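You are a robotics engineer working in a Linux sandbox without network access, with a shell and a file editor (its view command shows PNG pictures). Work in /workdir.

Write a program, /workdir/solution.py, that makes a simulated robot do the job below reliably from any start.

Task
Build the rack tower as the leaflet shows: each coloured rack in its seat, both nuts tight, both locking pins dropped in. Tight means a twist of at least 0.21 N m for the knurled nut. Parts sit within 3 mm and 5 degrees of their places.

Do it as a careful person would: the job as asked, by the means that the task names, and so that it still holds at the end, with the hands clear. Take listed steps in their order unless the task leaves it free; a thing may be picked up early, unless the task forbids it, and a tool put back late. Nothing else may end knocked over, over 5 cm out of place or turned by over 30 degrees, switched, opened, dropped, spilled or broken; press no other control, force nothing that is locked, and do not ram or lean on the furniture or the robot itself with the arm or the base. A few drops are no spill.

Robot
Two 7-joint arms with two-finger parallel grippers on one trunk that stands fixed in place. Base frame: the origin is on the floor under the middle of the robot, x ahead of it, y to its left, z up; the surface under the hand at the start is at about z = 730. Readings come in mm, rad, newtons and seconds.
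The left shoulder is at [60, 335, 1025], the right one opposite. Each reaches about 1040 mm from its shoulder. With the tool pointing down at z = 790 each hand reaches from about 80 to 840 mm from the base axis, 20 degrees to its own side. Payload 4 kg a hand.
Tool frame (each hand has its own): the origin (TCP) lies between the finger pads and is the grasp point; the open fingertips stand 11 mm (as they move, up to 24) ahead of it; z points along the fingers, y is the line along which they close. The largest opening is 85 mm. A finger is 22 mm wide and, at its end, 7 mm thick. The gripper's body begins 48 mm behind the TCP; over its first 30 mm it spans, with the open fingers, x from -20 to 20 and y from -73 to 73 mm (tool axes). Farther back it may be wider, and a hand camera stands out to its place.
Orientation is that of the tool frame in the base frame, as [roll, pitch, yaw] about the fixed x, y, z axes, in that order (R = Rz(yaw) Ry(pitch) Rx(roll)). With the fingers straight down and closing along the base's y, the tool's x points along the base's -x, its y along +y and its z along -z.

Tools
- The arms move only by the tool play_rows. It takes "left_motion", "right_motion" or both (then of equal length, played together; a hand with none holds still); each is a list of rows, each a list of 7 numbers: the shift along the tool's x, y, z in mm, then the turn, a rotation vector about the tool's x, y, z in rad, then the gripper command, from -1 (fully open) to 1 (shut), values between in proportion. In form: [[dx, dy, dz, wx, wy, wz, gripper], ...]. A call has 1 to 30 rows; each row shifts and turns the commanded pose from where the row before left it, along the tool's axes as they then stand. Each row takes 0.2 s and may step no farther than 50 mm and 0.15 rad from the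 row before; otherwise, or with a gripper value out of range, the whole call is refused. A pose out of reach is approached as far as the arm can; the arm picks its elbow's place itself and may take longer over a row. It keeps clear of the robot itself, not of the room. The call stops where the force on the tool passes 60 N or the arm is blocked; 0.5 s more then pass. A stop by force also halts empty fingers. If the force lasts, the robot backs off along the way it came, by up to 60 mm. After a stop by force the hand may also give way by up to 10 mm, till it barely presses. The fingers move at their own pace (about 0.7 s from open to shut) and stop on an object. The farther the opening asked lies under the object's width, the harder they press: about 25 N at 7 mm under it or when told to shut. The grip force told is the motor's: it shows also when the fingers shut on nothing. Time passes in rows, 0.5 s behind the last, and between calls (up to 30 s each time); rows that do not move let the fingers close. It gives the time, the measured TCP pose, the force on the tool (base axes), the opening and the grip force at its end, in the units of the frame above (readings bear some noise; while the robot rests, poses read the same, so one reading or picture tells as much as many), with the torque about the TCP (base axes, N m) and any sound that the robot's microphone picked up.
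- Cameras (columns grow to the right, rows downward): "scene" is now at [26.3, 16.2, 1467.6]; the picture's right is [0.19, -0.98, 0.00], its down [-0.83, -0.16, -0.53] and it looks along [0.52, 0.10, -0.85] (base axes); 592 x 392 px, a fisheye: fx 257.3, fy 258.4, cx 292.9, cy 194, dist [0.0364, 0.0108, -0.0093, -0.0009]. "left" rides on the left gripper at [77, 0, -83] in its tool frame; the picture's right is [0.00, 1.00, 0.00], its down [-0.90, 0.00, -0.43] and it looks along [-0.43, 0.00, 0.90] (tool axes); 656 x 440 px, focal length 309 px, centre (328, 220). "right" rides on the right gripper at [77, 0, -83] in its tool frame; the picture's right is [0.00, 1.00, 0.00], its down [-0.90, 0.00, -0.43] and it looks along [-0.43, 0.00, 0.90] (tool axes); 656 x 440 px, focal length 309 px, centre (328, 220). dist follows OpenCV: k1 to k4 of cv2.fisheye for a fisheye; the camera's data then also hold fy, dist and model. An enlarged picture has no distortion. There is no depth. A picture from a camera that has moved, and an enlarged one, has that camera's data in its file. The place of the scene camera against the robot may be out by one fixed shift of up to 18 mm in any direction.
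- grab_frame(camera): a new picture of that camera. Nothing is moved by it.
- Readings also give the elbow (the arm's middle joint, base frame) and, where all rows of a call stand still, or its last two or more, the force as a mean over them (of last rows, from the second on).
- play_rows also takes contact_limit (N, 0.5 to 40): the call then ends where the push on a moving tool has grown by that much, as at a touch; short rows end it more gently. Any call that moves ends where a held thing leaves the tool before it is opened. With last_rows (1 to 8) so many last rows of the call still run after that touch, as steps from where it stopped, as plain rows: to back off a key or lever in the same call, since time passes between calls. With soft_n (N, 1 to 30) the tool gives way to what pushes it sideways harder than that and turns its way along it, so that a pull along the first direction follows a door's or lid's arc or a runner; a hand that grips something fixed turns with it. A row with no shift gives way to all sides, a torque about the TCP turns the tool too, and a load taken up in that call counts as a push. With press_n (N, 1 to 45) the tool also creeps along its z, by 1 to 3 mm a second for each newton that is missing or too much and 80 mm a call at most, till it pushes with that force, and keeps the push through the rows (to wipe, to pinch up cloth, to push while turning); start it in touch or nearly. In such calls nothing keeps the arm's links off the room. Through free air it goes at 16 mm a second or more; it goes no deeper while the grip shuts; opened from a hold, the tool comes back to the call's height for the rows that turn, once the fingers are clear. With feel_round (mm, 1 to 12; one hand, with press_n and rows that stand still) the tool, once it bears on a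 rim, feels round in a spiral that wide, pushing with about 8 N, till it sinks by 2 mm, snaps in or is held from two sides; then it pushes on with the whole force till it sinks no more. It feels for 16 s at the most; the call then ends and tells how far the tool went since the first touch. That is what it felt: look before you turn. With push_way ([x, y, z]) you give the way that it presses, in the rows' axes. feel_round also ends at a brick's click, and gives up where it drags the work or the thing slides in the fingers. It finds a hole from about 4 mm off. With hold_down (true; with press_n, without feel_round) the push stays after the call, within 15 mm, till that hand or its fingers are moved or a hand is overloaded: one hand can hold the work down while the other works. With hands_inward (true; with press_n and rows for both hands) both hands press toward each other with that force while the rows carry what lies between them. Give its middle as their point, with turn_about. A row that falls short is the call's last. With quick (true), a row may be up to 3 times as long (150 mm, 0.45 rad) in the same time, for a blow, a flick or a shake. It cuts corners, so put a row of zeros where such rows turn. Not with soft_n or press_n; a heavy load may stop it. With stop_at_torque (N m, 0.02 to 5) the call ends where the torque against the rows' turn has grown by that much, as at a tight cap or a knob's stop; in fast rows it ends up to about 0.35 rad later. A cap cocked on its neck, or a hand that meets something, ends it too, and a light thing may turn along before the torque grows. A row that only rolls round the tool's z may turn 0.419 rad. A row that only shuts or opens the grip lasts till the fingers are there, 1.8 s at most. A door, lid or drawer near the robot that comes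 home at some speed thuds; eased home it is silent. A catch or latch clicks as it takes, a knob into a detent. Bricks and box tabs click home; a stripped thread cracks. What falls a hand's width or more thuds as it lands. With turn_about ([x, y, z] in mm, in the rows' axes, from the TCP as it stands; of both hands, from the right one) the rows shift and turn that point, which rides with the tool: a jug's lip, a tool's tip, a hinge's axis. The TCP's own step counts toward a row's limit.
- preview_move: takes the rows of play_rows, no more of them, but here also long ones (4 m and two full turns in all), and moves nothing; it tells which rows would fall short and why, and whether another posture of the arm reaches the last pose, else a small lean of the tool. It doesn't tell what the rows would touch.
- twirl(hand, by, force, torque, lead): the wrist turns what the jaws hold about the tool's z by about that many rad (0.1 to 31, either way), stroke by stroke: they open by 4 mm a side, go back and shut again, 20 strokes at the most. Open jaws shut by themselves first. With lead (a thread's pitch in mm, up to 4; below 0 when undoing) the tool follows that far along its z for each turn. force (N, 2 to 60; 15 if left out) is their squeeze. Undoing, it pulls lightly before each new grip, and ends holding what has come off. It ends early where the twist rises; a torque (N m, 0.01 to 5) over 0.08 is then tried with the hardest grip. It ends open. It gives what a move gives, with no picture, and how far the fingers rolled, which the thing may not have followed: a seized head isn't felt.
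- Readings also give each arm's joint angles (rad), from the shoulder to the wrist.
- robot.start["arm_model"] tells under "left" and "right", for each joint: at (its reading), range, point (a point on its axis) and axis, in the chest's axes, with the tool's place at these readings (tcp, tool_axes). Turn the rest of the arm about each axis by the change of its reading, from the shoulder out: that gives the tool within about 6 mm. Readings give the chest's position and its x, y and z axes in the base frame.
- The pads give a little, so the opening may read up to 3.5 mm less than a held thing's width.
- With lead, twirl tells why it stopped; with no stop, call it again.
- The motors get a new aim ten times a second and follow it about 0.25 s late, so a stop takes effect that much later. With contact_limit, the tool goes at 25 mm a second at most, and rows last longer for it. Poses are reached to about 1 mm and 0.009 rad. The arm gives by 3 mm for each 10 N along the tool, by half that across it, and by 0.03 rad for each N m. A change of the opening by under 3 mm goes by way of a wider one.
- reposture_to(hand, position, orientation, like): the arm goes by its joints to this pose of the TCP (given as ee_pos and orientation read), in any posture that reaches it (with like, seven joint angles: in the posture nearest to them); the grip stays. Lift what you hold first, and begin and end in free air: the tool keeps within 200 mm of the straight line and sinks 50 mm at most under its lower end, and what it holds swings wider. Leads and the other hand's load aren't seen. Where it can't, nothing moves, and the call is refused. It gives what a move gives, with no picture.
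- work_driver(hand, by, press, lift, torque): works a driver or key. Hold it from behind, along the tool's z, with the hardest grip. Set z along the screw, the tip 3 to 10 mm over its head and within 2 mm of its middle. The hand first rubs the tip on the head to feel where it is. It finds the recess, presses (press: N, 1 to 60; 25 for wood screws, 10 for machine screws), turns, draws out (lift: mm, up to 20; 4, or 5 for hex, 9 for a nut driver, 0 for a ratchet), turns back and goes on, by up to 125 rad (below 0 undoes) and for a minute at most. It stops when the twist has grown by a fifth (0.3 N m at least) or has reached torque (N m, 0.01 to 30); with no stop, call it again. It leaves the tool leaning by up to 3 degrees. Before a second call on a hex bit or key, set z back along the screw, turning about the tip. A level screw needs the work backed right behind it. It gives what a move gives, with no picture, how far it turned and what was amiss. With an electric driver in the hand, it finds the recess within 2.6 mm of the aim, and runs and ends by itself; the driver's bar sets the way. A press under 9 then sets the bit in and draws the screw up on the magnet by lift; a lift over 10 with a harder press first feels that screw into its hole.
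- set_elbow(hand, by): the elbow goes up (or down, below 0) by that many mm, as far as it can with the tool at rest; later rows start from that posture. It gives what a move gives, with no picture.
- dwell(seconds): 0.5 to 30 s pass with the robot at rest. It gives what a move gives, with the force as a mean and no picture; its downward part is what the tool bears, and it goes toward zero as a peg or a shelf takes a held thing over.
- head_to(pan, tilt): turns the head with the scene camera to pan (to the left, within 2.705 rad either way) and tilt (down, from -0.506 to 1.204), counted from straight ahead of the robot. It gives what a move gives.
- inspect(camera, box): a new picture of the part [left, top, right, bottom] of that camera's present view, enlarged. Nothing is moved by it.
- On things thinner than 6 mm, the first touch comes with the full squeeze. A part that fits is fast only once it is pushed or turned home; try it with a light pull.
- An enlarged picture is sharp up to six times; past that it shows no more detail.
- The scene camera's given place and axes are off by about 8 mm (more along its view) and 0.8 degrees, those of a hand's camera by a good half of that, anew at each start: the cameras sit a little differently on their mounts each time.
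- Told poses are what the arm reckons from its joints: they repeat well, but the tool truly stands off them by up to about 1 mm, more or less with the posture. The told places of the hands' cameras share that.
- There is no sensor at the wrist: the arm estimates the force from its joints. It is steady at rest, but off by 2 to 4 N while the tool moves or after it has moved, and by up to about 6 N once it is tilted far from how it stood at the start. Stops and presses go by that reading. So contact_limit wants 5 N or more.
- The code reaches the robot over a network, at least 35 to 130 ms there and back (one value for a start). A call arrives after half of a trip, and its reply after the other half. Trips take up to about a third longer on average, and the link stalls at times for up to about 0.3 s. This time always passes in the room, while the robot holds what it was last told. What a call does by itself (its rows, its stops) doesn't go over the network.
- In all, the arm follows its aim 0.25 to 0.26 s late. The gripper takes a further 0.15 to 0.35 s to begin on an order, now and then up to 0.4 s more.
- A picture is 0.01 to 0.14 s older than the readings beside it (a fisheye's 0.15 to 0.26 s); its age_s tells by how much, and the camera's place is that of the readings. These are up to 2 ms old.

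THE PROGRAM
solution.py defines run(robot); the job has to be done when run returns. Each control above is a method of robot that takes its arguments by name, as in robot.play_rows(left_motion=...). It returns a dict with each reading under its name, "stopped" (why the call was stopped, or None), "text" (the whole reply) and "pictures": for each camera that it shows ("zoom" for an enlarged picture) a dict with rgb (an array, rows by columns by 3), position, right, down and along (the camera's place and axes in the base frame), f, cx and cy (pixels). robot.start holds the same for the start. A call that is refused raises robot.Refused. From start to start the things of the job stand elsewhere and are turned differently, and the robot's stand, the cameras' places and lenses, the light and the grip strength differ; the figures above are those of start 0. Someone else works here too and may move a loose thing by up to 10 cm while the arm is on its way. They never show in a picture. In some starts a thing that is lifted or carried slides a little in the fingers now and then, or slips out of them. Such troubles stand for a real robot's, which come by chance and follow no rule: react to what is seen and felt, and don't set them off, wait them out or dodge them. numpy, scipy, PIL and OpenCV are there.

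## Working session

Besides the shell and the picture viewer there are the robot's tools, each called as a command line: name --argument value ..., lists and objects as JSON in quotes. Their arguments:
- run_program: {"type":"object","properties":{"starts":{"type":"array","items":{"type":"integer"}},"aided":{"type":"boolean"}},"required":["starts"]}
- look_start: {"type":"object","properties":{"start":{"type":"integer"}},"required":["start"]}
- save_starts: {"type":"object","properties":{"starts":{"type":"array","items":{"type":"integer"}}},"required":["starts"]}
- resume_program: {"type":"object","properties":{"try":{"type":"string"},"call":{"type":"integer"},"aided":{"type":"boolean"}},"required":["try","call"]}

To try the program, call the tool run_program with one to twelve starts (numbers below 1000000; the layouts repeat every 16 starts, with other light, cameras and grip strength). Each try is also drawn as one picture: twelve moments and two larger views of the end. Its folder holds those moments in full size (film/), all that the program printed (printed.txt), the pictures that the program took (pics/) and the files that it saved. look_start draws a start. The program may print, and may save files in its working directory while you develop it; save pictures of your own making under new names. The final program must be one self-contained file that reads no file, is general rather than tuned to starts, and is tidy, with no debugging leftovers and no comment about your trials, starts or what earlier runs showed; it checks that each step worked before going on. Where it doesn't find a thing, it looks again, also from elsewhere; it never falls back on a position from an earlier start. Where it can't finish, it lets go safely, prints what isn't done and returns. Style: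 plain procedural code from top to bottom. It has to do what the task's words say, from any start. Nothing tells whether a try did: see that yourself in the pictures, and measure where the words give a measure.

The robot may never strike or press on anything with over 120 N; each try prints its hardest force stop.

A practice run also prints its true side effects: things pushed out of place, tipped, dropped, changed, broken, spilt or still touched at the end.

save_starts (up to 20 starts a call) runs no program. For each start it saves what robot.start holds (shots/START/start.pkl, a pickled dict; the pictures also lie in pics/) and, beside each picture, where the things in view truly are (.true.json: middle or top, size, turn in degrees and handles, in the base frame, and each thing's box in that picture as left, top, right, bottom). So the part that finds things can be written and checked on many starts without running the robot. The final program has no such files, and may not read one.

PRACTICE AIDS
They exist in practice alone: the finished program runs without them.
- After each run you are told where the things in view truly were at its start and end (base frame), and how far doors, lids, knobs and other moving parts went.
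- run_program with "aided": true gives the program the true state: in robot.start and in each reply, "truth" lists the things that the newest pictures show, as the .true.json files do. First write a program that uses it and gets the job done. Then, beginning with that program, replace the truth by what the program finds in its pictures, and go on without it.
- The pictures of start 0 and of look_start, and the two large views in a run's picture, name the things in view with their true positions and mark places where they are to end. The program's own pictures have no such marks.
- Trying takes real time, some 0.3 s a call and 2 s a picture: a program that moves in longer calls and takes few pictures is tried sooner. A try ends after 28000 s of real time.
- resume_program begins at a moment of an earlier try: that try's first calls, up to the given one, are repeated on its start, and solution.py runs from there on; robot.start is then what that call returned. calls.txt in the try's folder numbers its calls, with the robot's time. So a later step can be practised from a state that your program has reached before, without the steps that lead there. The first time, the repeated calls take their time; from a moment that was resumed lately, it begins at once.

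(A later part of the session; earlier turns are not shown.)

```bash
cd /workdir; cat src/f_plan.py src/g_move.py
```

```text
# ------------------------------------------------------------------ room to move

FIELD = np.array([[-200, -1000], [1300, 1000]])
MARGINS = (2, 6, 12, 26)
LIFT, HOVER, RELEASE = 35, 70, 10
# With the wrist bent less than this, the tool wanders off its line.
STRAIGHT_WRIST = 0.35


def cells(points):
    index = np.rint((points[..., :2] - FIELD[0]) / CELL).astype(int)
    return np.clip(index, 0, ((FIELD[1] - FIELD[0]) / CELL).astype(int) - 1)


def relief(others):
    """Height maps of the table and the given solids, one widened by each of the MARGINS."""
    heights = np.full(cells(FIELD[1]) + 1, TABLE_Z, np.float32)
    for solids, pose in others:
        for row in solids:
            corners = cells(place_of(pose, surface([np.r_[row[:6], 0]], 1000)))
            window = tuple(slice(low, high + 1) for low, high in zip(corners.min(0), corners.max(0)))
            spots = np.mgrid[window].reshape(2, -1).T * CELL + FIELD[0]
            patch = heights_over(spots, solids_at([(row[None], pose)]), TABLE_Z)
            heights[window] = np.maximum(heights[window], patch.reshape(heights[window].shape))
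    return [cv2.dilate(heights, cv2.getStructuringElement(cv2.MORPH_ELLIPSE, (margin + 1, margin + 1)))
            for margin in MARGINS]


def clearance(poses, points, heights):
    """For each pose, how far the points that ride with it stay above a height map."""
    poses = np.asarray(poses, np.float32)
    world = points.astype(np.float32) @ poses[:, :3, :3].swapaxes(1, 2) + poses[:, None, :3, 3]
    index = cells(world)
    return (world[..., 2] - heights[index[..., 0], index[..., 1]]).min(1)


@cache
def gripper_skin(*openings):
    """Points on the fingers at these openings, and points on the rest of the gripper."""
    fingers = [gripper_solids(opening)[1:FINGER_SOLIDS] for opening in openings]
    solids = gripper_solids(openings[0])
    return (np.vstack([surface(each[[0, 1, 8, 9]], 6) for each in fingers] + [surface(fingers[0], 12)]),
            surface(np.vstack([solids[:1], solids[FINGER_SOLIDS:]]), 12))


def raised(tool, rise):
    """A tool pose moved upward along its finger pads."""
    up = np.array([0, 0, 1]) - tool[2, 1] * tool[:3, 1]
    return frame(rise * up / (norm(up) + 1e-9)) @ tool


def tool_costs(hand, tools, openings, rises, maps):
    """What it costs a hand to come down by the rises onto each tool pose; infinite where it can't."""
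    lean = np.arccos(np.clip(-tools[:, 2, 2], -1, 1))
    cost = np.where((lean < rad(75)) & (np.abs(tools[:, 2, 1]) < 0.65), 0.5 * lean ** 2 + tools[:, 2, 1] ** 2, np.inf)
    above = np.array([raised(tool, rise) for tool, rise in zip(tools, np.broadcast_to(rises, len(tools)))])
    for poses in (tools, above):
        keep = np.isfinite(cost)
        if keep.any():
            joints, strain = postures(hand, poses[keep])
            cost[keep] += strain / 2 + 3 * np.maximum(STRAIGHT_WRIST - np.abs(joints[:, 5]), 0)
    fingers, body = gripper_skin(*openings)
    for poses, points, heights, gap, price in (
            (tools, fingers, maps[0], -0.8, np.inf), (tools, body, maps[1], 5, np.inf),
            (above, fingers, maps[0], 0.8, np.inf), (above, body, maps[1], 5, np.inf),
            (tools, fingers, maps[0], 0.8, 1), (tools, fingers, maps[1], 0.8, 0.5),
            (tools, body, maps[2], 10, 0.5), (tools, body, maps[0], 45, 0.2)):
        keep = np.flatnonzero(np.isfinite(cost))
        if len(keep):
            cost[keep[clearance(poses[keep], points, heights) < gap]] += price
    return cost


# ------------------------------------------------------------------ grips and plans

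ROUGH = 2


def grips(cost, width, gap, bearings, leans, low, inset=10.0, offsets=(0,), rolls=(0,), axes=UPRIGHT):
    """Tool poses in a part's frame, with the fingertips down to the height low and inset past what they hold.

    A grip that costs ROUGH or more serves only to bring the part to a better place.
    """
    tip, found = finger_tip(width), []
    for bearing, lean, offset, roll in product(rad(bearings), rad(leans), offsets, rad(rolls)):
        across = np.sign(lean) * (11 - inset)
        height = low + inset * np.cos(lean) + (11 + abs(across)) * abs(np.sin(lean))
        pose = (axes @ turn("z", bearing) @ pointing((offset, 0, height), 0, lean) @ turn("x", roll)
                @ shift(-across, 0, inset - tip))
        found.append({"cost": cost + abs(offset) / 50 + 3 * abs(roll), "pose": pose, "width": width,
                      "opening": min(width + 2 * gap, 85)})
    return found


def tipped(height, axis, degrees):
    """The axes of a part that is tipped about a point of its own axis."""
    return shift(z=height) @ turn(axis, rad(degrees))


GRIPS = {
    "rack": (grips(0, 53, 11, [90], [0, 12, -12, 25, -25], 7, offsets=(0, 10, -10))
             + grips(1, 53, 5, [90], [0, 15, -15, 35, -35], 8, offsets=(0, 11, -11, 24, -24))
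             + grips(1.5, 53, 7, [90], [0, 15, -15], 13, offsets=(0, 11, -11))
             + grips(2, 53, 16, [90], [0, 15, -15, 30, -30], 13, rolls=(10, -10))
             + grips(2, 53, 16, [90], [0, 15, -15, 30, -30], 18, rolls=(19, -19))
             + grips(2, 72, 7, [0], [0, 20, -20, 45, -45], 25)
             + [grip for degrees in (45, -45, 135, -135)
                for grip in grips(2.5, 53, 10, [90], [0], -10, axes=tipped(19, "x", degrees))]),
    "shelf": (grips(0, 5, 11, [0, 180], [0, 15, -15, 30, -30], 12)
              + grips(2, 5, 14, [0, 180], [0, 20, -20], 18, rolls=(12, -12, 24, -24))),
    "top plate": (grips(0, 10, 11, [90, -90], [0, 15, -15, 30, -30], 17)
                  + grips(2, 10, 12, [90, -90], [0, 20, -20], 21, rolls=(12, -12, 24, -24))),
    "spacer": (grips(0, 20, 11, [0], [0, 15, 25, 55], 14)
               + grips(0.4, 20, 10, [0], [55], 10, inset=5.4)
               + grips(0.7, 20, 10, [0], [68], 10, inset=5.4)
               + grips(1.2, 20, 5, [0], [0, 25, 55, 68], 16, inset=7)
               + grips(1.5, 20, 5, [0], [55, 68], 10, inset=5.4)
               + grips(2, 20, 8, [0], [-25, -42, -55, -68], 10, inset=5.4)
               + grips(2.5, 20, 5, [0], [0], -4, inset=4, offsets=(0, 14), axes=tipped(21, "y", 90))
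               + grips(2, SPACER, 9, [0], [0, 20, -20, 35, -35], -7.5, inset=5, axes=tipped(21, "x", 90))
               + grips(2.5, SPACER, 5, [0], [0], -2, offsets=(9, -9), axes=tipped(21, "x", 90))),
    "nut": (grips(0, 30, 10, [0], [0], 5) + grips(1, 30, 5, [0], [0], 8)
            + grips(2, 30, 8, [0], [20, -20, 35, -35, 50, -50], 3, inset=7)
            + grips(2.5, 30, 5, [0], [0, 20, -20], 9, inset=5)
            + grips(2.5, 30, 5, [0], [0], -5, inset=5, offsets=(0, 7, -7), axes=tipped(11.5, "y", 90))
            + grips(2.5, 30, 8, [0], [45, -45, 35, -35], -5, axes=tipped(11.5, "y", 180))),
    "pin": (grips(0, 15, 10, [0], [0, 12, 24], 162) + grips(1, 15, 8, [0], [55, 68], 161.5, inset=4.4)
            + grips(2, 15, 8, [0, 180], [0, 20, 35], -5.5, inset=4, axes=tipped(169, "y", 90))
            + grips(2.2, 5, 7, [0], [0, 20, -20], -4, inset=4, offsets=(0, 45, -45), axes=tipped(95, "y", 90))
            + grips(3, 5, 5, [0], [0, 15, -15], -2.2, inset=2, offsets=(0, 45, -45, 80), axes=tipped(95, "y", 90)))}

SPINS = [turn("z", angle) for angle in rad(np.arange(0, 360, 15))]
SYMMETRIES = {"rack": SPINS[::12], "shelf": SPINS[:1], "top plate": SPINS[:1], "nut": SPINS, "pin": SPINS,
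              "spacer": SPINS + [shift(z=SPACER) @ turn("x", np.pi) @ spin for spin in SPINS]}


def takings(kind, pose, maps, failed=()):
    """Every hand and grip that can take a thing, with the turn of its pose that suits it; the cheapest first.

    Tool poses like those that have failed, each given with its hand, cost more.
    """
    found, poses = [], pose @ np.array(SYMMETRIES[kind])
    for hand, grip in product(HANDS, GRIPS[kind]):
        tools = poses @ grip["pose"]
        costs = tool_costs(hand, tools, (grip["opening"], grip["width"]), LIFT, maps)
        for other, tool in failed:
            gaps = np.array([apart(tool, each) for each in tools])
            costs += (0.8 + 0.7 * (other == hand)) * np.exp(-gaps[:, 1] / 0.5) * (gaps[:, 0] < 40)
        if np.isfinite(costs.min()):
            found.append({"cost": costs.min() + grip["cost"], "hand": hand, "grip": grip, "pose": poses[costs.argmin()]})
    return sorted(found, key=lambda taking: taking["cost"])


def best_put(hand, kind, goal, grip, maps, near=None):
    """The cost of putting a held thing at a goal, and its pose when it is let go."""
    shorts = np.repeat(goal["shorts"], len(SYMMETRIES[kind]))
    poses = np.array([shift(z=short) @ goal["pose"] @ same for short in goal["shorts"] for same in SYMMETRIES[kind]])
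    tools = poses @ grip["pose"]
    costs = tool_costs(hand, tools, (grip["width"] + RELEASE, grip["width"]), goal["rise"] - shorts, maps) + shorts / 20
    if near is not None:
        costs += [0.1 * apart(near, tool)[1] for tool in tools]
    return costs.min(), poses[costs.argmin()]


def best_move(kind, options, goal, maps, bound=np.inf):
    """The best of the ways to take a thing that also bring it to the goal, or None."""
    best = None
    for option in options:
        if option["cost"] < bound and not (goal["seat"] and option["grip"]["cost"] >= ROUGH):
            cost = option["cost"] + best_put(option["hand"], kind, goal, option["grip"], maps)[0]
            if cost < bound:
                bound, best = cost, dict(option, cost=cost, goal=goal)
    return best


def free_spots(kind, lie, yaws, board, maps):
    """Goals on the mat, with room around them, where a thing can lie for a while; the handiest first."""
    places = [(x, y, yaw) for x in range(MAT_X[0] + 27, MAT_X[1], 25) for y in range(-375, 376, 25)
              for yaw in range(0, max(yaws) + 1, 45)]
    poses = board @ np.array([shift(x, y) @ turn("z", rad(yaw)) for x, y, yaw in places])
    sole = place_of(lie, MODELS[kind]["skin"][::3]) * (1, 1, 0)
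    free = (clearance(poses, sole, maps[2]) > -1) & (clearance(poses, sole, 2 * board[2, 3] - maps[0]) > -1)
    bother = (np.abs(poses[:, 1, 3] - 0.3 * board[1, 3]) + 2 * np.abs(poses[:, 0, 3] - 450)
              + 200 * (clearance(poses, sole, maps[3]) < -10))
    spots = []
    for pose in poses[free][bother[free].argsort()]:
        if len(spots) < 30 and all(np.dot(apart(pose, other), (1 / 80, 1)) > 0.7 for other in spots):
            spots.append(pose)
    return [{"pose": pose @ lie, "rise": LIFT, "shorts": [0, 2, 4], "seat": False} for pose in spots]


def plan_move(kind, pose, goal, board, maps, failed, later=None):
    """How to bring a thing toward its goal: straight there, or else first to a free spot. None if neither works.

    With later, the height maps of a later time, the thing goes to a spot that will still serve then.
    """
    options = takings(kind, pose, maps, failed)
    best = None if later else best_move(kind, options, goal, maps)
    for lie, _, _, yaws in LIES[kind]:
        if not options or best and best["cost"] < max(5, options[0]["cost"] + 4 * (not best["goal"]["seat"])):
            break
        for spot in free_spots(kind, lie, yaws, board, later or maps):
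            bound = best["cost"] - 1 if best else np.inf
            first = best_move(kind, options, spot, maps, bound)
            if first:
                second = best_move(kind, takings(kind, spot["pose"], later or maps), goal, maps, bound - first["cost"])
                cost = first["cost"] + 1 + (second["cost"] if second else 15 + 3 * lean_of(lie))
                best = dict(first, cost=cost) if cost < bound + 1 else best
                if cost < options[0]["cost"] + 3.5:
                    break
    return best


# ------------------------------------------------------------------ the leaflet's steps

LEVELS = (("blue", "red"), ("yellow", "green"), ("white", "pink"))
COVERS = (("shelf", SHELF), ("shelf", SHELF), ("top plate", TOP_PLATE))


def leaflet_steps():
    """The parts in their order: kind, name, and the place in the base's frame."""
    steps, z = [], BASE_TOP
    for colours, pocket, (cover, thickness) in zip(LEVELS, POCKETS, COVERS):
        steps += [("spacer", "spacer", (0, side * ROD_Y, z)) for side in BOTH]
        steps += [("rack", colour + " rack", (0, side * SEAT_Y, z - pocket)) for colour, side in zip(colours, BOTH)]
        steps.append((cover, cover, (0, 0, z + SPACER)))
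        z += SPACER + thickness
    steps += [("nut", "nut", (0, side * ROD_Y, z)) for side in BOTH]
    return steps + [("pin", "pin", (PIN_X, side * SEAT_Y, z - 160)) for side in BOTH]


def seat_goal(kind, place, base):
    """A seat in the tower: how high a part must rise to be clear of it, and how far short it may be let go."""
    rise = {"rack": 38, "pin": 175, "nut": ROD_TOP + 8 - place[2]}.get(kind, ROD_TOP + 15 - place[2])
    return {"pose": base @ shift(*place), "rise": rise, "seat": True,
            "shorts": [0, 12, 24, 36] if kind == "spacer" else [0] if kind == "nut" else [0, 3]}


# ------------------------------------------------------------------ moving and looking

CAMERA = shift(77, 0, -83) @ turn("y", rad(-25.5))
ALOFT = 1100


def tool_of(job, hand):
    axes = Rotation.from_euler("xyz", job.now[hand + "_orientation"]).as_matrix()
    return job.errors[hand][0] @ frame(job.now[hand + "_ee_pos"], axes)


def joints_of(job, hand):
    return np.array(job.now[hand + "_joint angles"])


def width_of(job, hand):
    return job.now[hand + "_gripper_width"]


def scene(job, without=None):
    """The solids of all that is known to stand on the table, the board first."""
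    return job.fixed + [(MODELS[thing["kind"]]["solids"], thing["pose"]) for thing in job.things
                        if thing is not without and thing["state"] != "held"]


def rows_through(job, hand, poses):
    rows, start = [], tool_of(job, hand)
    for goal in poses:
        distance, angle = apart(start, goal)
        count = int(np.ceil(max(distance / 49, angle / 0.148) - 1e-3))
        way, spin = goal[:3, 3] - start[:3, 3], rotation_vector(inv(start) @ goal)
        for _ in range(count):
            row = np.r_[way @ start[:3, :3], spin] / count
            start = start @ small(row)
            rows.append([*map(float, row), 1 - 2 * job.opening[hand] / 85])
    return rows


def play(job, hand, rows, **options):
    """Play rows; gives why they were stopped, or None."""
    for first in range(0, len(rows), 30):
        job.now = job.robot.play_rows(**{hand + "_motion": rows[first:first + 30]}, **options)
        if job.now["stopped"]:
            return job.now["stopped"]
    return None


def move(job, hand, *poses, **options):
    return play(job, hand, rows_through(job, hand, poses), **options)


def set_fingers(job, hand, opening):
    job.opening[hand] = opening
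    play(job, hand, [[0.0] * 6 + [1 - 2 * opening / 85]])


def route(job, hand, goal):
    """Tool poses that follow an even turn of the joints to the goal, lifted over all that is in the way."""
    now = joints_of(job, hand)
    change = posture(hand, goal, now) - now
    error = step_of(inv(tool_at(hand, now)) @ tool_of(job, hand))

    def path(count):
        return [tool_at(hand, now + share * change) @ small((1 - share) * error) for share in np.linspace(0, 1, count + 1)]

    fine = path(20)
    poses = path(int(np.ceil(20 * max(max(np.divide(apart(a, b), (44, 0.135))) for a, b in zip(fine, fine[1:])) + 0.01)))
    points = list(gripper_skin(5 * round(max(job.opening[hand], width_of(job, hand)) / 5)))
    heights, gap = relief(scene(job))[3], 20
    if job.held and job.held["hand"] == hand:
        points.append(place_of(job.held["pose"], MODELS[job.held["thing"]["kind"]]["skin"]))
        gap += 12 * (job.held["thing"]["kind"] == "rack")
    for _ in range(3):
        need = np.pad(np.maximum(gap - clearance(poses, np.vstack(points), heights), 0), 1)
        hump = np.minimum(np.maximum.accumulate(need)[2:], np.maximum.accumulate(need[::-1])[:1:-1])
        poses = [within_reach(hand, shift(z=rise) @ pose) if rise else pose for rise, pose in zip(hump, poses)]
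    return poses + [goal]


def change_posture(job, hand, goal):
    """Go by the joints, high above everything, into the posture that a goal needs."""
    height = ALOFT + 140 * bool(job.held and job.held["thing"]["kind"] == "pin")
    tool = tool_of(job, hand)
    move(job, hand, shift(z=40) @ tool, within_reach(hand, shift(z=max(height - tool[2, 3], 40)) @ tool))
    joints = posture(hand, goal)
    while tool_at(hand, joints)[2, 3] < height and abs(joints[3]) > 0.3:
        joints[[1, 3]] -= 0.03 * np.sign(joints[[1, 3]])
    high = tool_at(hand, joints)
    if min(high[2, 3], tool_of(job, hand)[2, 3]) > height - 60:
        with suppress(job.robot.Refused):
            job.now = job.robot.reposture_to(hand=hand, position=high[:3, 3].tolist(), like=joints.tolist(),
                                             orientation=Rotation.from_matrix(high[:3, :3]).as_euler("xyz").tolist())


def travel(job, hand, goal):
    """Bring a hand through free air to a pose. Gives whether it got there."""
    other = HANDS[hand == "left"]
    if apart(tool_of(job, other), parking(other))[0] > 30 and apart(goal, parking(hand))[0] > 0:
        park(job, other)
    changes = 0
    for _ in range(6):
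        rows = rows_through(job, hand, route(job, hand, goal))
        stuck = rows and any("fall short" in key for key in job.robot.preview_move(**{hand + "_motion": rows[:30]}))
        if not stuck and play(job, hand, rows[:30]):
            return False
        distance, angle = apart(tool_of(job, hand), goal)
        if distance < 8 and angle < 0.05:
            return True
        if stuck or len(rows) <= 30 and (distance > 40 or angle > 0.2):
            if changes == 2:
                return False
            changes += 1
            change_posture(job, hand, goal)
    return False


def parking(hand):
    return pointing((330, 520 * SIDE[hand], 1120), rad(20 * SIDE[hand]))


def park(job, hand):
    return travel(job, hand, parking(hand))


def look(job, hand):
    job.now = job.robot.dwell(seconds=0.5)
    picture = job.robot.grab_frame(camera=hand)["pictures"][hand]
    return corrected(job, make_view(picture, hand, tool_of(job, hand), width_of(job, hand)))


def corrected(job, view):
    """A view with the errors of its arm and its camera's mount taken out."""
    offset, mount = job.errors[view["hand"]]
    view.pop("open", None)
    return dict(view, camera=offset @ view["told"] @ mount)


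def look_at(job, hand, target, wishes):
    """Views of a point, as near as the arm can get to each wish: swing (None: along x), lean and distance."""
    views, maps = [], relief(scene(job))
    straight = np.arctan2(*(target - shoulder(hand))[1::-1])
    job.opening[hand] = 85
    for swing, lean, distance in wishes:
        options = list(product((1, 0.6, 0.3), (0, 10, -10, 20, -20, 35), (0, 60, 120)))
        tools = []
        for share, more, farther in options:
            tool = pointing((0, 0, 0), 0 if swing is None else straight + share * rad(swing), rad(lean + more))
            tools.append(frame(target - place_of(tool @ CAMERA, (0, 0, distance + farther))) @ tool)
        costs = tool_costs(hand, np.array(tools), (85,), 0, maps[2:] + maps[3:])
        costs += [2 - 2 * share + abs(more) / 10 + farther / 40 for share, more, farther in options]
        if np.isfinite(costs.min()) and travel(job, hand, tools[costs.argmin()]):
            views.append(look(job, hand))
    return views
```

```bash
cd /workdir; cat src/h_job.py
```

```text
# ------------------------------------------------------------------ keeping stock

KIT = {"leaflet": 1, "shelf": 2, "top plate": 1, "rack": 6, "spacer": 6, "nut": 2, "pin": 2}
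HOLDER = [shift(x, -406, 4) for x in (24, 84)]
UNKNOWN = (np.array([box((420, 1200), (-700, 800), (TABLE_Z, 935))]), UPRIGHT)


def middle_of(thing):
    return place_of(thing["pose"], MODELS[thing["kind"]]["middle"])


def loose(job):
    return [thing for thing in job.things if thing["state"] == "loose" and thing["kind"] != "leaflet"]


def missing(job):
    counts = {kind: count - sum(thing["kind"] == kind for thing in job.things) for kind, count in KIT.items()}
    return {kind: count for kind, count in counts.items() if count > 0}


def missing_colours(job):
    return [colour for colour in COLOURS if all(thing["name"] != colour + " rack" for thing in job.things)]


def new_thing(kind, pose, share, fallen):
    return {"kind": kind, "name": kind, "pose": pose, "support": share, "fallen": fallen, "state": "loose"}


def forget(job, thing):
    job.things = [other for other in job.things if other is not thing]


def miscoloured(job, thing, views):
    """Whether another colour than its own plainly shows where a rack is thought to stand."""
    return (thing["kind"] == "rack" and lean_of(thing["pose"]) < 0.3
            and likeness(tone_of(MODELS["rack"], thing["pose"], views, scene(job, thing)), thing["name"][:-5]) < -0.2)


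def named_racks(job, racks, views):
    """Those of some newly found racks that have one of the missing colours, named after it."""
    colours, costs = missing_colours(job), []
    for rack in racks:
        tone = tone_of(MODELS["rack"], rack["pose"], showing(views, middle_of(rack), 6), scene(job))
        trust = 1 + rack["support"] - 0.25 * doubtful("rack", rack["pose"])
        costs.append([(norm(tone / tone.max() - COLOURS[colour]) - trust) * (likeness(tone, colour) > -0.08)
                      for colour in colours])
    pairs = zip(*linear_sum_assignment(costs)) if racks else ()
    return [dict(racks[row], name=colours[column] + " rack") for row, column in pairs if costs[row][column] < 0]


def take_stock(job, views, area=AREA, fallen=False):
    """Forget the loose things in an area that the views don't bear out, and look there for all that are missing."""
    for thing in loose(job):
        middle = middle_of(thing)
        if ((area[0] + 30 < middle[:2]) & (middle[:2] < area[1] - 30)).all():
            near = showing(views, middle, 3)
            share, count = support(MODELS[thing["kind"]], thing["pose"], near, scene(job, thing))
            if count > 40 and (share < 0.35 or miscoloured(job, thing, near)):
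                forget(job, thing)
    for slot in job.board @ np.array(HOLDER):
        if "pin" in missing(job) and all(apart(thing["pose"], slot)[0] > 20 for thing in job.things):
            pose, share = refine("pin", slot, views, scene(job))
            if share > 0.45:
                job.things.append(new_thing("pin", pose, share, False))
    for colour in missing_colours(job) if fallen else ():
        for entry in filter(None, [colour != "white" and fallen_rack(colour, views, scene(job))]):
            job.things.append(dict(new_thing(*entry, fallen), name=colour + " rack"))
    found = [new_thing(*entry, fallen)
             for entry in find_things(missing(job), missing_colours(job), views, scene(job), area, fallen)]
    job.things += named_racks(job, [thing for thing in found if thing["kind"] == "rack"], views)
    job.things += [thing for thing in found if thing["kind"] != "rack"]


def sweep(job, hand, wish=(None, 24, 410)):
    """Views of one hand's half of the table."""
    spots = ((350, 130), (560, 130), (770, 130), (770, 420), (560, 420), (350, 420))
    return [view for x, y in spots for view in look_at(job, hand, np.array([x, 50 + SIDE[hand] * y, TABLE_Z]), [wish])]


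def look_around(job, hand, place, fallen=False):
    """Take stock anew near a place."""
    target = np.r_[place[:2], TABLE_Z + 20]
    views = look_at(job, hand, target, [(0, 25, 330), (60, 5, 330), (-60, 5, 330), (0, 45, 330)])
    take_stock(job, views, around(frame(target), 190), fallen)


def look_everywhere(job):
    """Take stock anew of the whole table, from other sides each time, then also of what may lie on other things."""
    job.searches += 1
    swing, lean = ((0, 35), (60, 10), (-60, 10))[job.searches % 3]
    views = [view for hand in HANDS for view in sweep(job, hand, (swing * SIDE[hand], lean, 380))]
    take_stock(job, views)
    for area in (around(job.base, 190), AREA):
        if missing(job):
            take_stock(job, views, area, fallen=True)


def nearest_hand(place):
    return min(HANDS, key=lambda hand: norm(place - shoulder(hand)))


def first_survey(job):
    """Find the base, measure the cameras against it and take stock. Gives whether that worked."""
    views, base = [], None
    for count, hand in enumerate(HANDS * 2):
        views += sweep(job, hand, (None, 24 + 12 * (count > 1), 410))
        base = find_base(views) if base is None else base
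        if base is not None:
            views += look_at(job, hand, place_of(base, (0, 0, 50)), [
                (90 * SIDE[hand], 10, 330), (0, 50, 330), (0, 0, 350), (-90 * SIDE[hand], 10, 330)])
            measured = calibrate(views, base) if count else None
            if measured:
                job.base, job.errors = measured
                job.board = job.base.copy()
                job.fixed = [(BOARD, job.board), (MODELS["base"]["solids"], job.base)]
                take_stock(job, [corrected(job, view) for view in views])
                return True
    return False


def clear_doubts(job):
    """Look again at the things that showed poorly, and for those that didn't show."""
    for thing in loose(job):
        if thing["support"] < (0.65 if MODELS[thing["kind"]]["paint"] == "dark" else 0.5):
            forget(job, thing)
            look_around(job, nearest_hand(middle_of(thing)), middle_of(thing))
    for _ in range(2):
        if missing(job):
            look_everywhere(job)


def measure_base(job, views):
    """The base's pose on the mat as the views show it, and its support."""
    model, sigma, reaches = MODELS["base"], (3, 3, 0.05, 1e-4, 1e-4, 0.02), (4, 3, 2, 1.5, 1)
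    built = [(MODELS[thing["kind"]]["solids"], thing["pose"]) for thing in job.things if thing["state"] == "built"]

    def measured(start):
        moved = start @ inv(job.base)
        return best_fit(model, [start], views, [(BOARD, job.board)] + [(solids, moved @ pose) for solids, pose in built],
                        sigma, reaches)

    best = measured(job.base)
    if best[1] < 0.55:
        starts = [job.base @ shift(x, y) @ turn("z", angle) for x, y, angle in product(*[(-5, 0, 5)] * 2, (-0.05, 0, 0.05))]
        starts += [frame((*pose[:2, 3], job.base[2, 3]), pose[:3, :3])
                   for _, pose in candidates("base", views, around(job.base, 250), 6, {})]
        best = max([best] + [measured(start) for start in starts], key=lambda entry: entry[1])
        best = measured(best[0])
    return best


def follow_base(job, hand, goal):
    """Measure the base anew. If it has slid on the mat, the tower and the goal go with it."""
    views = look_at(job, hand, place_of(job.base, (0, 0, 50)), [(0, 30, 330), (70, 10, 330), (-70, 10, 330)])
    pose, share = measure_base(job, views)
    if share > 0.33 and max(apart(pose @ shift(y=y), job.base @ shift(y=y))[0] for y in (-ROD_Y, ROD_Y)) > 1:
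        built = [thing for thing in job.things if thing["state"] == "built"]
        for each in [goal] + built + [thing["goal"] for thing in built]:
            each["pose"] = pose @ inv(job.base) @ each["pose"]
        job.base[:] = pose
    job.jolted = False


def find_fallen(job, hand, thing, place):
    """Look for a thing that is not where it should be: near a place with either hand, then all over."""
    forget(job, thing)
    for each in (hand, HANDS[hand == "left"]):
        if thing["kind"] in missing(job):
            look_around(job, each, place, fallen=True)
    if thing["kind"] in missing(job):
        look_everywhere(job)


# ------------------------------------------------------------------ taking

def holding(job):
    return width_of(job, job.held["hand"]) > 0.6 * job.held["grip"]["width"]


def held_pose(job):
    return tool_of(job, job.held["hand"]) @ job.held["pose"]


def track(job, thing, view):
    """A loose thing's pose as a close view shows it, and its support."""
    model, others = MODELS[thing["kind"]], scene(job, thing)
    pose = settled(model, thing["pose"], [view], others, (6, 4, 3, 2, 1.5, 1)[2 * int(slanted(thing["pose"])):])
    if thing["kind"] in ROUND:
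        pose = pose @ turn("z", -yaw_of(inv(thing["pose"]) @ pose))
    share = support(model, pose, [view], others)[0] * (not miscoloured(job, thing, [view]))
    return (collar_down(pose, [view], others) if thing["kind"] == "nut" else pose), share


def let_go(job, rise):
    """Open the fingers a little and draw them up and away."""
    hand = job.held["hand"]
    set_fingers(job, hand, min(max(job.held["grip"]["width"], width_of(job, hand)) + RELEASE, 85))
    job.held["thing"].update(pose=held_pose(job), state="loose")
    job.held = None
    tool = tool_of(job, hand)
    move(job, hand, shift(z=25) @ tool, within_reach(hand, shift(z=max(rise, 50)) @ tool))


def take(job, thing, plan):
    """Look closely at a thing, grip it and lift it clear. Gives whether the hand has closed on it."""
    hand, grip, kind = plan["hand"], plan["grip"], thing["kind"]
    thing["pose"], tool = plan["pose"], plan["pose"] @ grip["pose"]
    doubts = sum(norm(failed[:3, 3] - tool[:3, 3]) < 40 for _, failed in job.failed)
    job.failed.append((hand, tool))
    job.opening[hand] = grip["opening"]
    if not travel(job, hand, within_reach(hand, raised(tool, HOVER))):
        return False
    pose, share = track(job, thing, look(job, hand))
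    if share > max((0.41 if kind in ROUND or slanted(pose) else 0.5) - 0.08 * doubts, 0.3):
        distance, angle = apart(pose, thing["pose"])
        thing["pose"], tool = pose, pose @ grip["pose"]
        if distance > 6 or angle > 0.15:
            job.failed.pop()
            return False
        move(job, hand, raised(tool, LIFT), tool, contact_limit=12)
        if apart(tool_of(job, hand), tool)[0] < 3:
            set_fingers(job, hand, 0)
            width, taken = width_of(job, hand), tool_of(job, hand)
            if -5 < width - grip["width"] < (12 if grip["cost"] >= ROUGH else 2.5) and width > 2:
                lift = max(LIFT, 15 - clearance([pose], MODELS[kind]["skin"], relief(scene(job, thing))[0])[0])
                gripped = small(step_of(inv(taken) @ tool) * (1, 0, 1, 0, 1, 0)) @ inv(grip["pose"])
                job.held = {"thing": thing, "hand": hand, "grip": grip, "width": width, "taken": taken, "lift": lift,
                            "gripped": gripped, "pose": gripped}
                thing["state"] = "held"
                move(job, hand, shift(z=lift) @ taken)
                return True
            set_fingers(job, hand, grip["opening"])
        move(job, hand, raised(tool_of(job, hand), HOVER))
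    forget(job, thing)
    if doubts % 3 == 2:
        look_everywhere(job)
    if kind in missing(job):
        look_around(job, hand, middle_of(thing), thing["fallen"])
    return False


def in_hand(job, view):
    """The pose of the held thing in the tool frame, and its support. A slide has to show, the more so the odder it is."""
    kind, tool = job.held["thing"]["kind"], view["tool"]
    model, before = HELD_MODELS[kind], tool @ job.held["gripped"]
    up = raised(tool, 1)[:3, 3] - tool[:3, 3]
    pads = frame(place_of(tool, (0, 0, 14)), np.column_stack([np.cross(tool[:3, 1], up), tool[:3, 1], up]))
    tilts = (0,) if kind in ("pin", "nut") else (0, -0.06, 0.06)

    def fitted(across, down, tilt):
        start = pads @ small((across, 0, -down, 0, tilt, 0)) @ inv(pads) @ before
        sigma = (0.3, 0.1, 0.3, 0.005 if kind == "pin" else 0.002, 0.006 if len(tilts) > 1 else 1e-4, 0.002)
        pose = fit(model, start, [view], [], sigma, (3, 2, 1.5, 1, 1), pads)
        x, _, z, _, angle, _ = step_of(inv(pads) @ pose @ inv(before) @ pads)
        share = support(model, pose, [view], [])[0]
        return share - 0.025 * abs(x) - 0.006 * abs(z) - 0.03 * max(z, 0) - abs(angle), inv(tool) @ pose, share

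    best = fitted(0, 0, 0)
    for starts, enough in ((product((0, -2.5, 2.5), (0, 3.5, 7, 11), tilts), 0.75),
                           (product((0, -6, 6), (0, 7, 14, 19), [k * tilt for k in (1, 3, 5) for tilt in tilts]), 0.45)):
        if best[2] < enough:
            slid = max((fitted(*start) for start in set(starts)), key=lambda entry: entry[0])
            best = slid if slid[0] > best[0] + 0.03 else best
    return best[1:]


# ------------------------------------------------------------------ putting

# How far short of its seat a part may stop and still be on its way in.
SLACK = {"spacer": 15, "rack": 12, "shelf": 12, "top plate": 12, "nut": 11, "pin": 20}
PITCH, TIGHT = 1.25, 0.32
# The tip of a held pin hardly shows its offset toward the camera, so after a miss these offsets are tried in turn.
PIN_OFFSETS = (0, 3, -3, 6, -6, 0, 0)


def seat_error(job, goal, view):
    """The shift that brings a goal onto its seat as a view shows the plate or the base that has it."""
    kind = job.held["thing"]["kind"]
    plates = [thing for thing in job.things if thing["state"] == "built" and thing["kind"] in ("shelf", "top plate")]
    carrier = plates[-1] if plates and kind in ("rack", "pin") else None
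    model, guess, meant = ((MODELS[carrier["kind"]], carrier["pose"], carrier["goal"]["pose"]) if carrier else
                           (MODELS["base"], job.base, job.base))
    others = [entry for entry in scene(job) if entry[1] is not guess or entry[0] is not model["solids"]]
    others.append((MODELS[kind]["solids"], held_pose(job)))
    pose = fit(model, guess, [view], others, (0.25, 0.25, 0.05, 1e-4, 1e-4, 1e-3 if carrier else 1e-4), (2, 1.5, 1))
    seat = place_of(pose @ inv(meant), goal["pose"][:3, 3])
    return shift(*(seat - goal["pose"][:3, 3])[:2])


def note_sag(job):
    """A rack that has slid through the fingers hangs by its caps, which are narrower than its block."""
    held, tool = job.held, tool_of(job, job.held["hand"])
    if held["thing"]["kind"] == "rack" and held["width"] > 49 > width_of(job, held["hand"]):
        held["pose"] = held["gripped"] = inv(raised(tool, 20)) @ tool @ held["gripped"]
        held["width"] = width_of(job, held["hand"])


def line_up(job, goal):
    """Hold the thing over its goal, checked by the camera. Gives the pose that it is to be let go in, or None."""
    held = job.held
    hand, kind = held["hand"], held["thing"]["kind"]
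    middle, error = MODELS[kind]["middle"], UPRIGHT
    cost, planned = best_put(hand, kind, goal, held["grip"], relief(scene(job)), tool_of(job, hand))
    for looks in range(5):
        if not holding(job) or not np.isfinite(cost):
            return None
        note_sag(job)
        aim, width = error @ planned, width_of(job, hand)
        rise = goal["rise"] + (place_of(goal["pose"], middle) - place_of(aim, middle))[2]
        above = shift(z=rise) @ aim @ inv(held["pose"])
        distance, angle = apart(tool_of(job, hand), above)
        if move(job, hand, above) if distance < 12 and angle < 0.15 else not travel(job, hand, above):
            return None
        if looks > 2 or looks and distance < 3 and angle < 0.04 and width_of(job, hand) > width - 3:
            return aim
        note_sag(job)
        view = look(job, hand)
        held["pose"] = in_hand(job, view)[0]
        if goal["seat"]:
            error = seat_error(job, goal, view)
    return None


def height_left(job, aim):
    """How far the held thing still is above its aim."""
    middle = MODELS[job.held["thing"]["kind"]]["middle"]
    return (place_of(held_pose(job), middle) - place_of(aim, middle))[2]


def lower(job, aim, feel):
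    """Lower the held thing to its aim, or till it touches; with feel it seeks its way from there. Gives what is left."""
    hand, kind = job.held["hand"], job.held["thing"]["kind"]
    move(job, hand, shift(z=-2) @ aim @ inv(job.held["pose"]), contact_limit=10)
    job.jolted |= height_left(job, aim) > (3 if kind == "rack" else SLACK[kind])
    if holding(job) and height_left(job, aim) > SLACK[kind] and feel:
        play(job, hand, [[0.0] * 6 + [1]] * 2, press_n=12, feel_round=4, push_way=(-tool_of(job, hand)[2, :3]).tolist())
        if holding(job) and height_left(job, aim) > SLACK[kind]:
            move(job, hand, shift(z=-2 - height_left(job, aim)) @ tool_of(job, hand), contact_limit=10)
    return height_left(job, aim)


def screw_down(job, aim):
    """Turn the held nut down its rod. Gives whether it got tight on the plate; if not, it is turned off again."""
    hand, rolled = job.held["hand"], 0
    for _ in range(10):
        job.now = job.robot.twirl(hand=hand, by=min(31, 60 - rolled), lead=PITCH, torque=TIGHT)
        rolled += job.now["fingers rolled"]
        if job.now["stopped"] or rolled > 58:
            break
    if "twist" in str(job.now["stopped"]) and (rolled > 26 or height_left(job, aim) < 2):
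        return True
    for _ in range(6):
        if width_of(job, hand) > job.held["width"] + 3 and height_left(job, aim) < SLACK["nut"]:
            job.now = job.robot.twirl(hand=hand, by=-31, lead=-PITCH)
    set_fingers(job, hand, 0)
    return False


def put(job, goal):
    """Bring the held thing onto its goal, and let go of it there. Gives whether it got that far."""
    hand, kind = job.held["hand"], job.held["thing"]["kind"]
    for attempt in range(len(PIN_OFFSETS) - 1 if kind == "pin" and goal["seat"] else 4):
        aim = line_up(job, goal)
        if aim is None:
            return False
        above = tool_of(job, hand)
        left = lower(job, aim, goal["seat"] and kind not in ("pin", "rack"))
        if not holding(job):
            return False
        if left < (3 if kind == "rack" and not attempt else SLACK[kind]):
            if kind != "nut" or not goal["seat"] or screw_down(job, aim):
                let_go(job, 0 if kind == "pin" else above[2, 3] - tool_of(job, hand)[2, 3])
                return True
        if move(job, hand, above):
            return False
        if kind == "pin":
            nudge = turn("y", (PIN_OFFSETS[attempt + 1] - PIN_OFFSETS[attempt]) / 170)
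            job.held["pose"] = job.held["gripped"] = nudge @ job.held["gripped"]
    return False


def put_back(job):
    """Set the held thing down where it was taken from."""
    hand, taken = job.held["hand"], job.held["taken"]
    for _ in range(2):
        if holding(job) and not travel(job, hand, shift(z=job.held["lift"] + 10) @ taken):
            move(job, hand, shift(z=30) @ tool_of(job, hand))
    if holding(job):
        tool = tool_of(job, hand)
        move(job, hand, shift(z=taken[2, 3] - tool[2, 3]) @ tool, contact_limit=10)
    if holding(job):
        let_go(job, HOVER)


def sits(thing, goal):
    """Whether a thing is in a seat, as closely as the pictures tell."""
    off = middle_of(thing) - middle_of(dict(thing, pose=goal["pose"]))
    return (norm(off[:2]) < 4.5 and off[2] < 3
            and min(apart(thing["pose"], goal["pose"] @ same)[1] for same in SYMMETRIES[thing["kind"]]) < 0.14)


def check_seat(job, hand, thing, goal, slipped):
    """Find out where a thing is that has left the hand over its seat."""
    model, others, left = MODELS[thing["kind"]], scene(job, thing), thing["pose"]
    target = place_of(goal["pose"], model["middle"] * (1, 1, 1.8 if thing["kind"] == "pin" else 1))
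    views, felt = [look(job, hand)], not slipped and sits(thing, goal)
    for wishes in ([], [(0, 35, 240), (50, 15, 240)]):
        views += look_at(job, hand, target, wishes)
        thing["pose"] = fit(model, goal["pose"], views, others, (1, 1, 0.1, 0.002, 0.002, 0.01), (4, 3, 2, 1.5, 1))
        share = support(model, thing["pose"], views, others)[0]
        if felt and share > 0.6:
            return
    starts = [shift(z=z) @ goal["pose"] for z in np.arange(0, goal["rise"], 6)]
    higher, better = best_fit(model, starts, views, others, (2, 2, 3, 0.03, 0.03, 0.03), (4, 3, 2, 1.5, 1))
    if better > max(0.5, share + 0.1):
        thing.update(pose=higher, fallen=True)
    elif share < 0.45:
        follow_base(job, hand, goal)
        find_fallen(job, hand, thing, left[:3, 3])
        if not slipped and thing["kind"] in missing(job):
            job.things.append(thing)


def carry(job, thing, plan):
    """Try once to bring a thing to the goal of a plan. It ends with an empty hand."""
    hand, goal = plan["hand"], plan["goal"]
    if not take(job, thing, plan):
        return
    arrived = put(job, goal)
    if not arrived:
        put_back(job)
    slipped = job.held is not None
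    if slipped:
        thing.update(pose=held_pose(job), state="loose")
        job.held = None
        move(job, hand, within_reach(hand, shift(z=40) @ tool_of(job, hand)))
    elif not arrived:
        thing["pose"] = at_rest(MODELS[thing["kind"]], thing["pose"], scene(job, thing))
    else:
        job.failed.pop()
    at_seat = goal["seat"] and (arrived or slipped and norm((middle_of(thing) - goal["pose"][:3, 3])[:2]) < 25)
    if goal["seat"] and (job.jolted or not arrived):
        follow_base(job, hand, goal)
    if arrived and (thing["kind"] == "nut" or not goal["seat"]):
        thing.update(pose=goal["pose"], tight=goal["seat"], fallen=False)
    elif at_seat:
        check_seat(job, hand, thing, goal, slipped)
    elif slipped:
        find_fallen(job, hand, thing, middle_of(thing))


# ------------------------------------------------------------------ the job

def plan_for(job, thing, goal, later=None):
    """A plan that brings a thing toward its goal; with later, to a spot that is clear of those solids too.

    The pose of a slanted rack is known too roughly for a seat, so it is first set down.
    """
    others = scene(job, thing)
    if thing["kind"] == "rack" and slanted(thing["pose"]):
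        later = later or job.fixed
    return plan_move(thing["kind"], thing["pose"], goal, job.board, relief(others), job.failed,
                     later and relief(others + later))


def make_room(job):
    """Move the parts that the tower would put out of reach before their turn comes."""
    steps = leaflet_steps()
    tower = [(MODELS[kind]["solids"], job.base @ shift(*place)) for kind, _, place in steps]
    last = {name: index for index, (_, name, _) in enumerate(steps)}
    for thing in loose(job):
        index = last[thing["name"]]
        later = relief(scene(job, thing) + tower[:index])
        if any(other is thing for other in job.things) and not takings(thing["kind"], thing["pose"], later):
            plan = plan_for(job, thing, seat_goal(thing["kind"], steps[index][2], job.base), tower[:index])
            if plan:
                carry(job, thing, plan)


def free_up(job, thing):
    """Move a loose neighbour that keeps the hands from a thing. Gives whether there was one."""
    def gap(other):
        return norm(middle_of(other) - middle_of(thing))

    for other in sorted((other for other in loose(job) if other is not thing and gap(other) < 220), key=gap):
        kind, place = next(step[::2] for step in leaflet_steps()[::-1] if step[1] == other["name"])
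        without = [entry for entry in scene(job, thing) if entry[1] is not other["pose"]]
        if takings(thing["kind"], thing["pose"], relief(without)):
            room = (np.array([cylinder(*middle_of(thing)[:2], 90, (TABLE_Z, TABLE_Z + 30))]), UPRIGHT)
            plan = plan_for(job, other, seat_goal(kind, place, job.base), [room])
            if plan:
                carry(job, other, plan)
                return True
    return False


def build(job, kind, name, place):
    """Bring a part to its seat, by way of a free spot if need be. Gives whether it is seen to sit there."""
    goal, searches = seat_goal(kind, place, job.base), job.searches
    for _ in range(14):
        things = [thing for thing in loose(job) if thing["name"] == name]
        plans = [(plan, thing) for thing in things for plan in [plan_for(job, thing, goal)] if plan]
        if plans:
            plan, thing = min(plans, key=lambda entry: entry[0]["cost"] - 10 * entry[1]["fallen"])
            carry(job, thing, plan)
        elif not any(free_up(job, thing) for thing in things):
            if job.searches > searches + 2:
                return False
            for thing in things:
                forget(job, thing)
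                look_around(job, nearest_hand(middle_of(thing)), middle_of(thing))
            look_everywhere(job)
        for thing in loose(job):
            if thing["name"] == name and sits(thing, goal) and (kind != "nut" or thing.get("tight")):
                thing.update(state="built", goal=goal)
                return True
    return False


def run(robot):
    job = SimpleNamespace(robot=robot, now=robot.start, errors=dict.fromkeys(HANDS, (UPRIGHT, UPRIGHT)),
                          opening=dict.fromkeys(HANDS, 85), base=None, board=None, fixed=[UNKNOWN], things=[],
                          held=None, failed=[], searches=0, jolted=False)
    steps = leaflet_steps()
    try:
        if first_survey(job):
            clear_doubts(job)
            make_room(job)
            while steps and build(job, *steps[0]):
                steps.pop(0)
    except robot.Refused as refusal:
        print("The robot refused a move:", refusal)
    with suppress(robot.Refused):
        if job.held:
            put_back(job)
        for hand in HANDS:
            park(job, hand)
    print("Not done: " + ", ".join(name for _, name, _ in steps) if steps else "The tower is built.")
```

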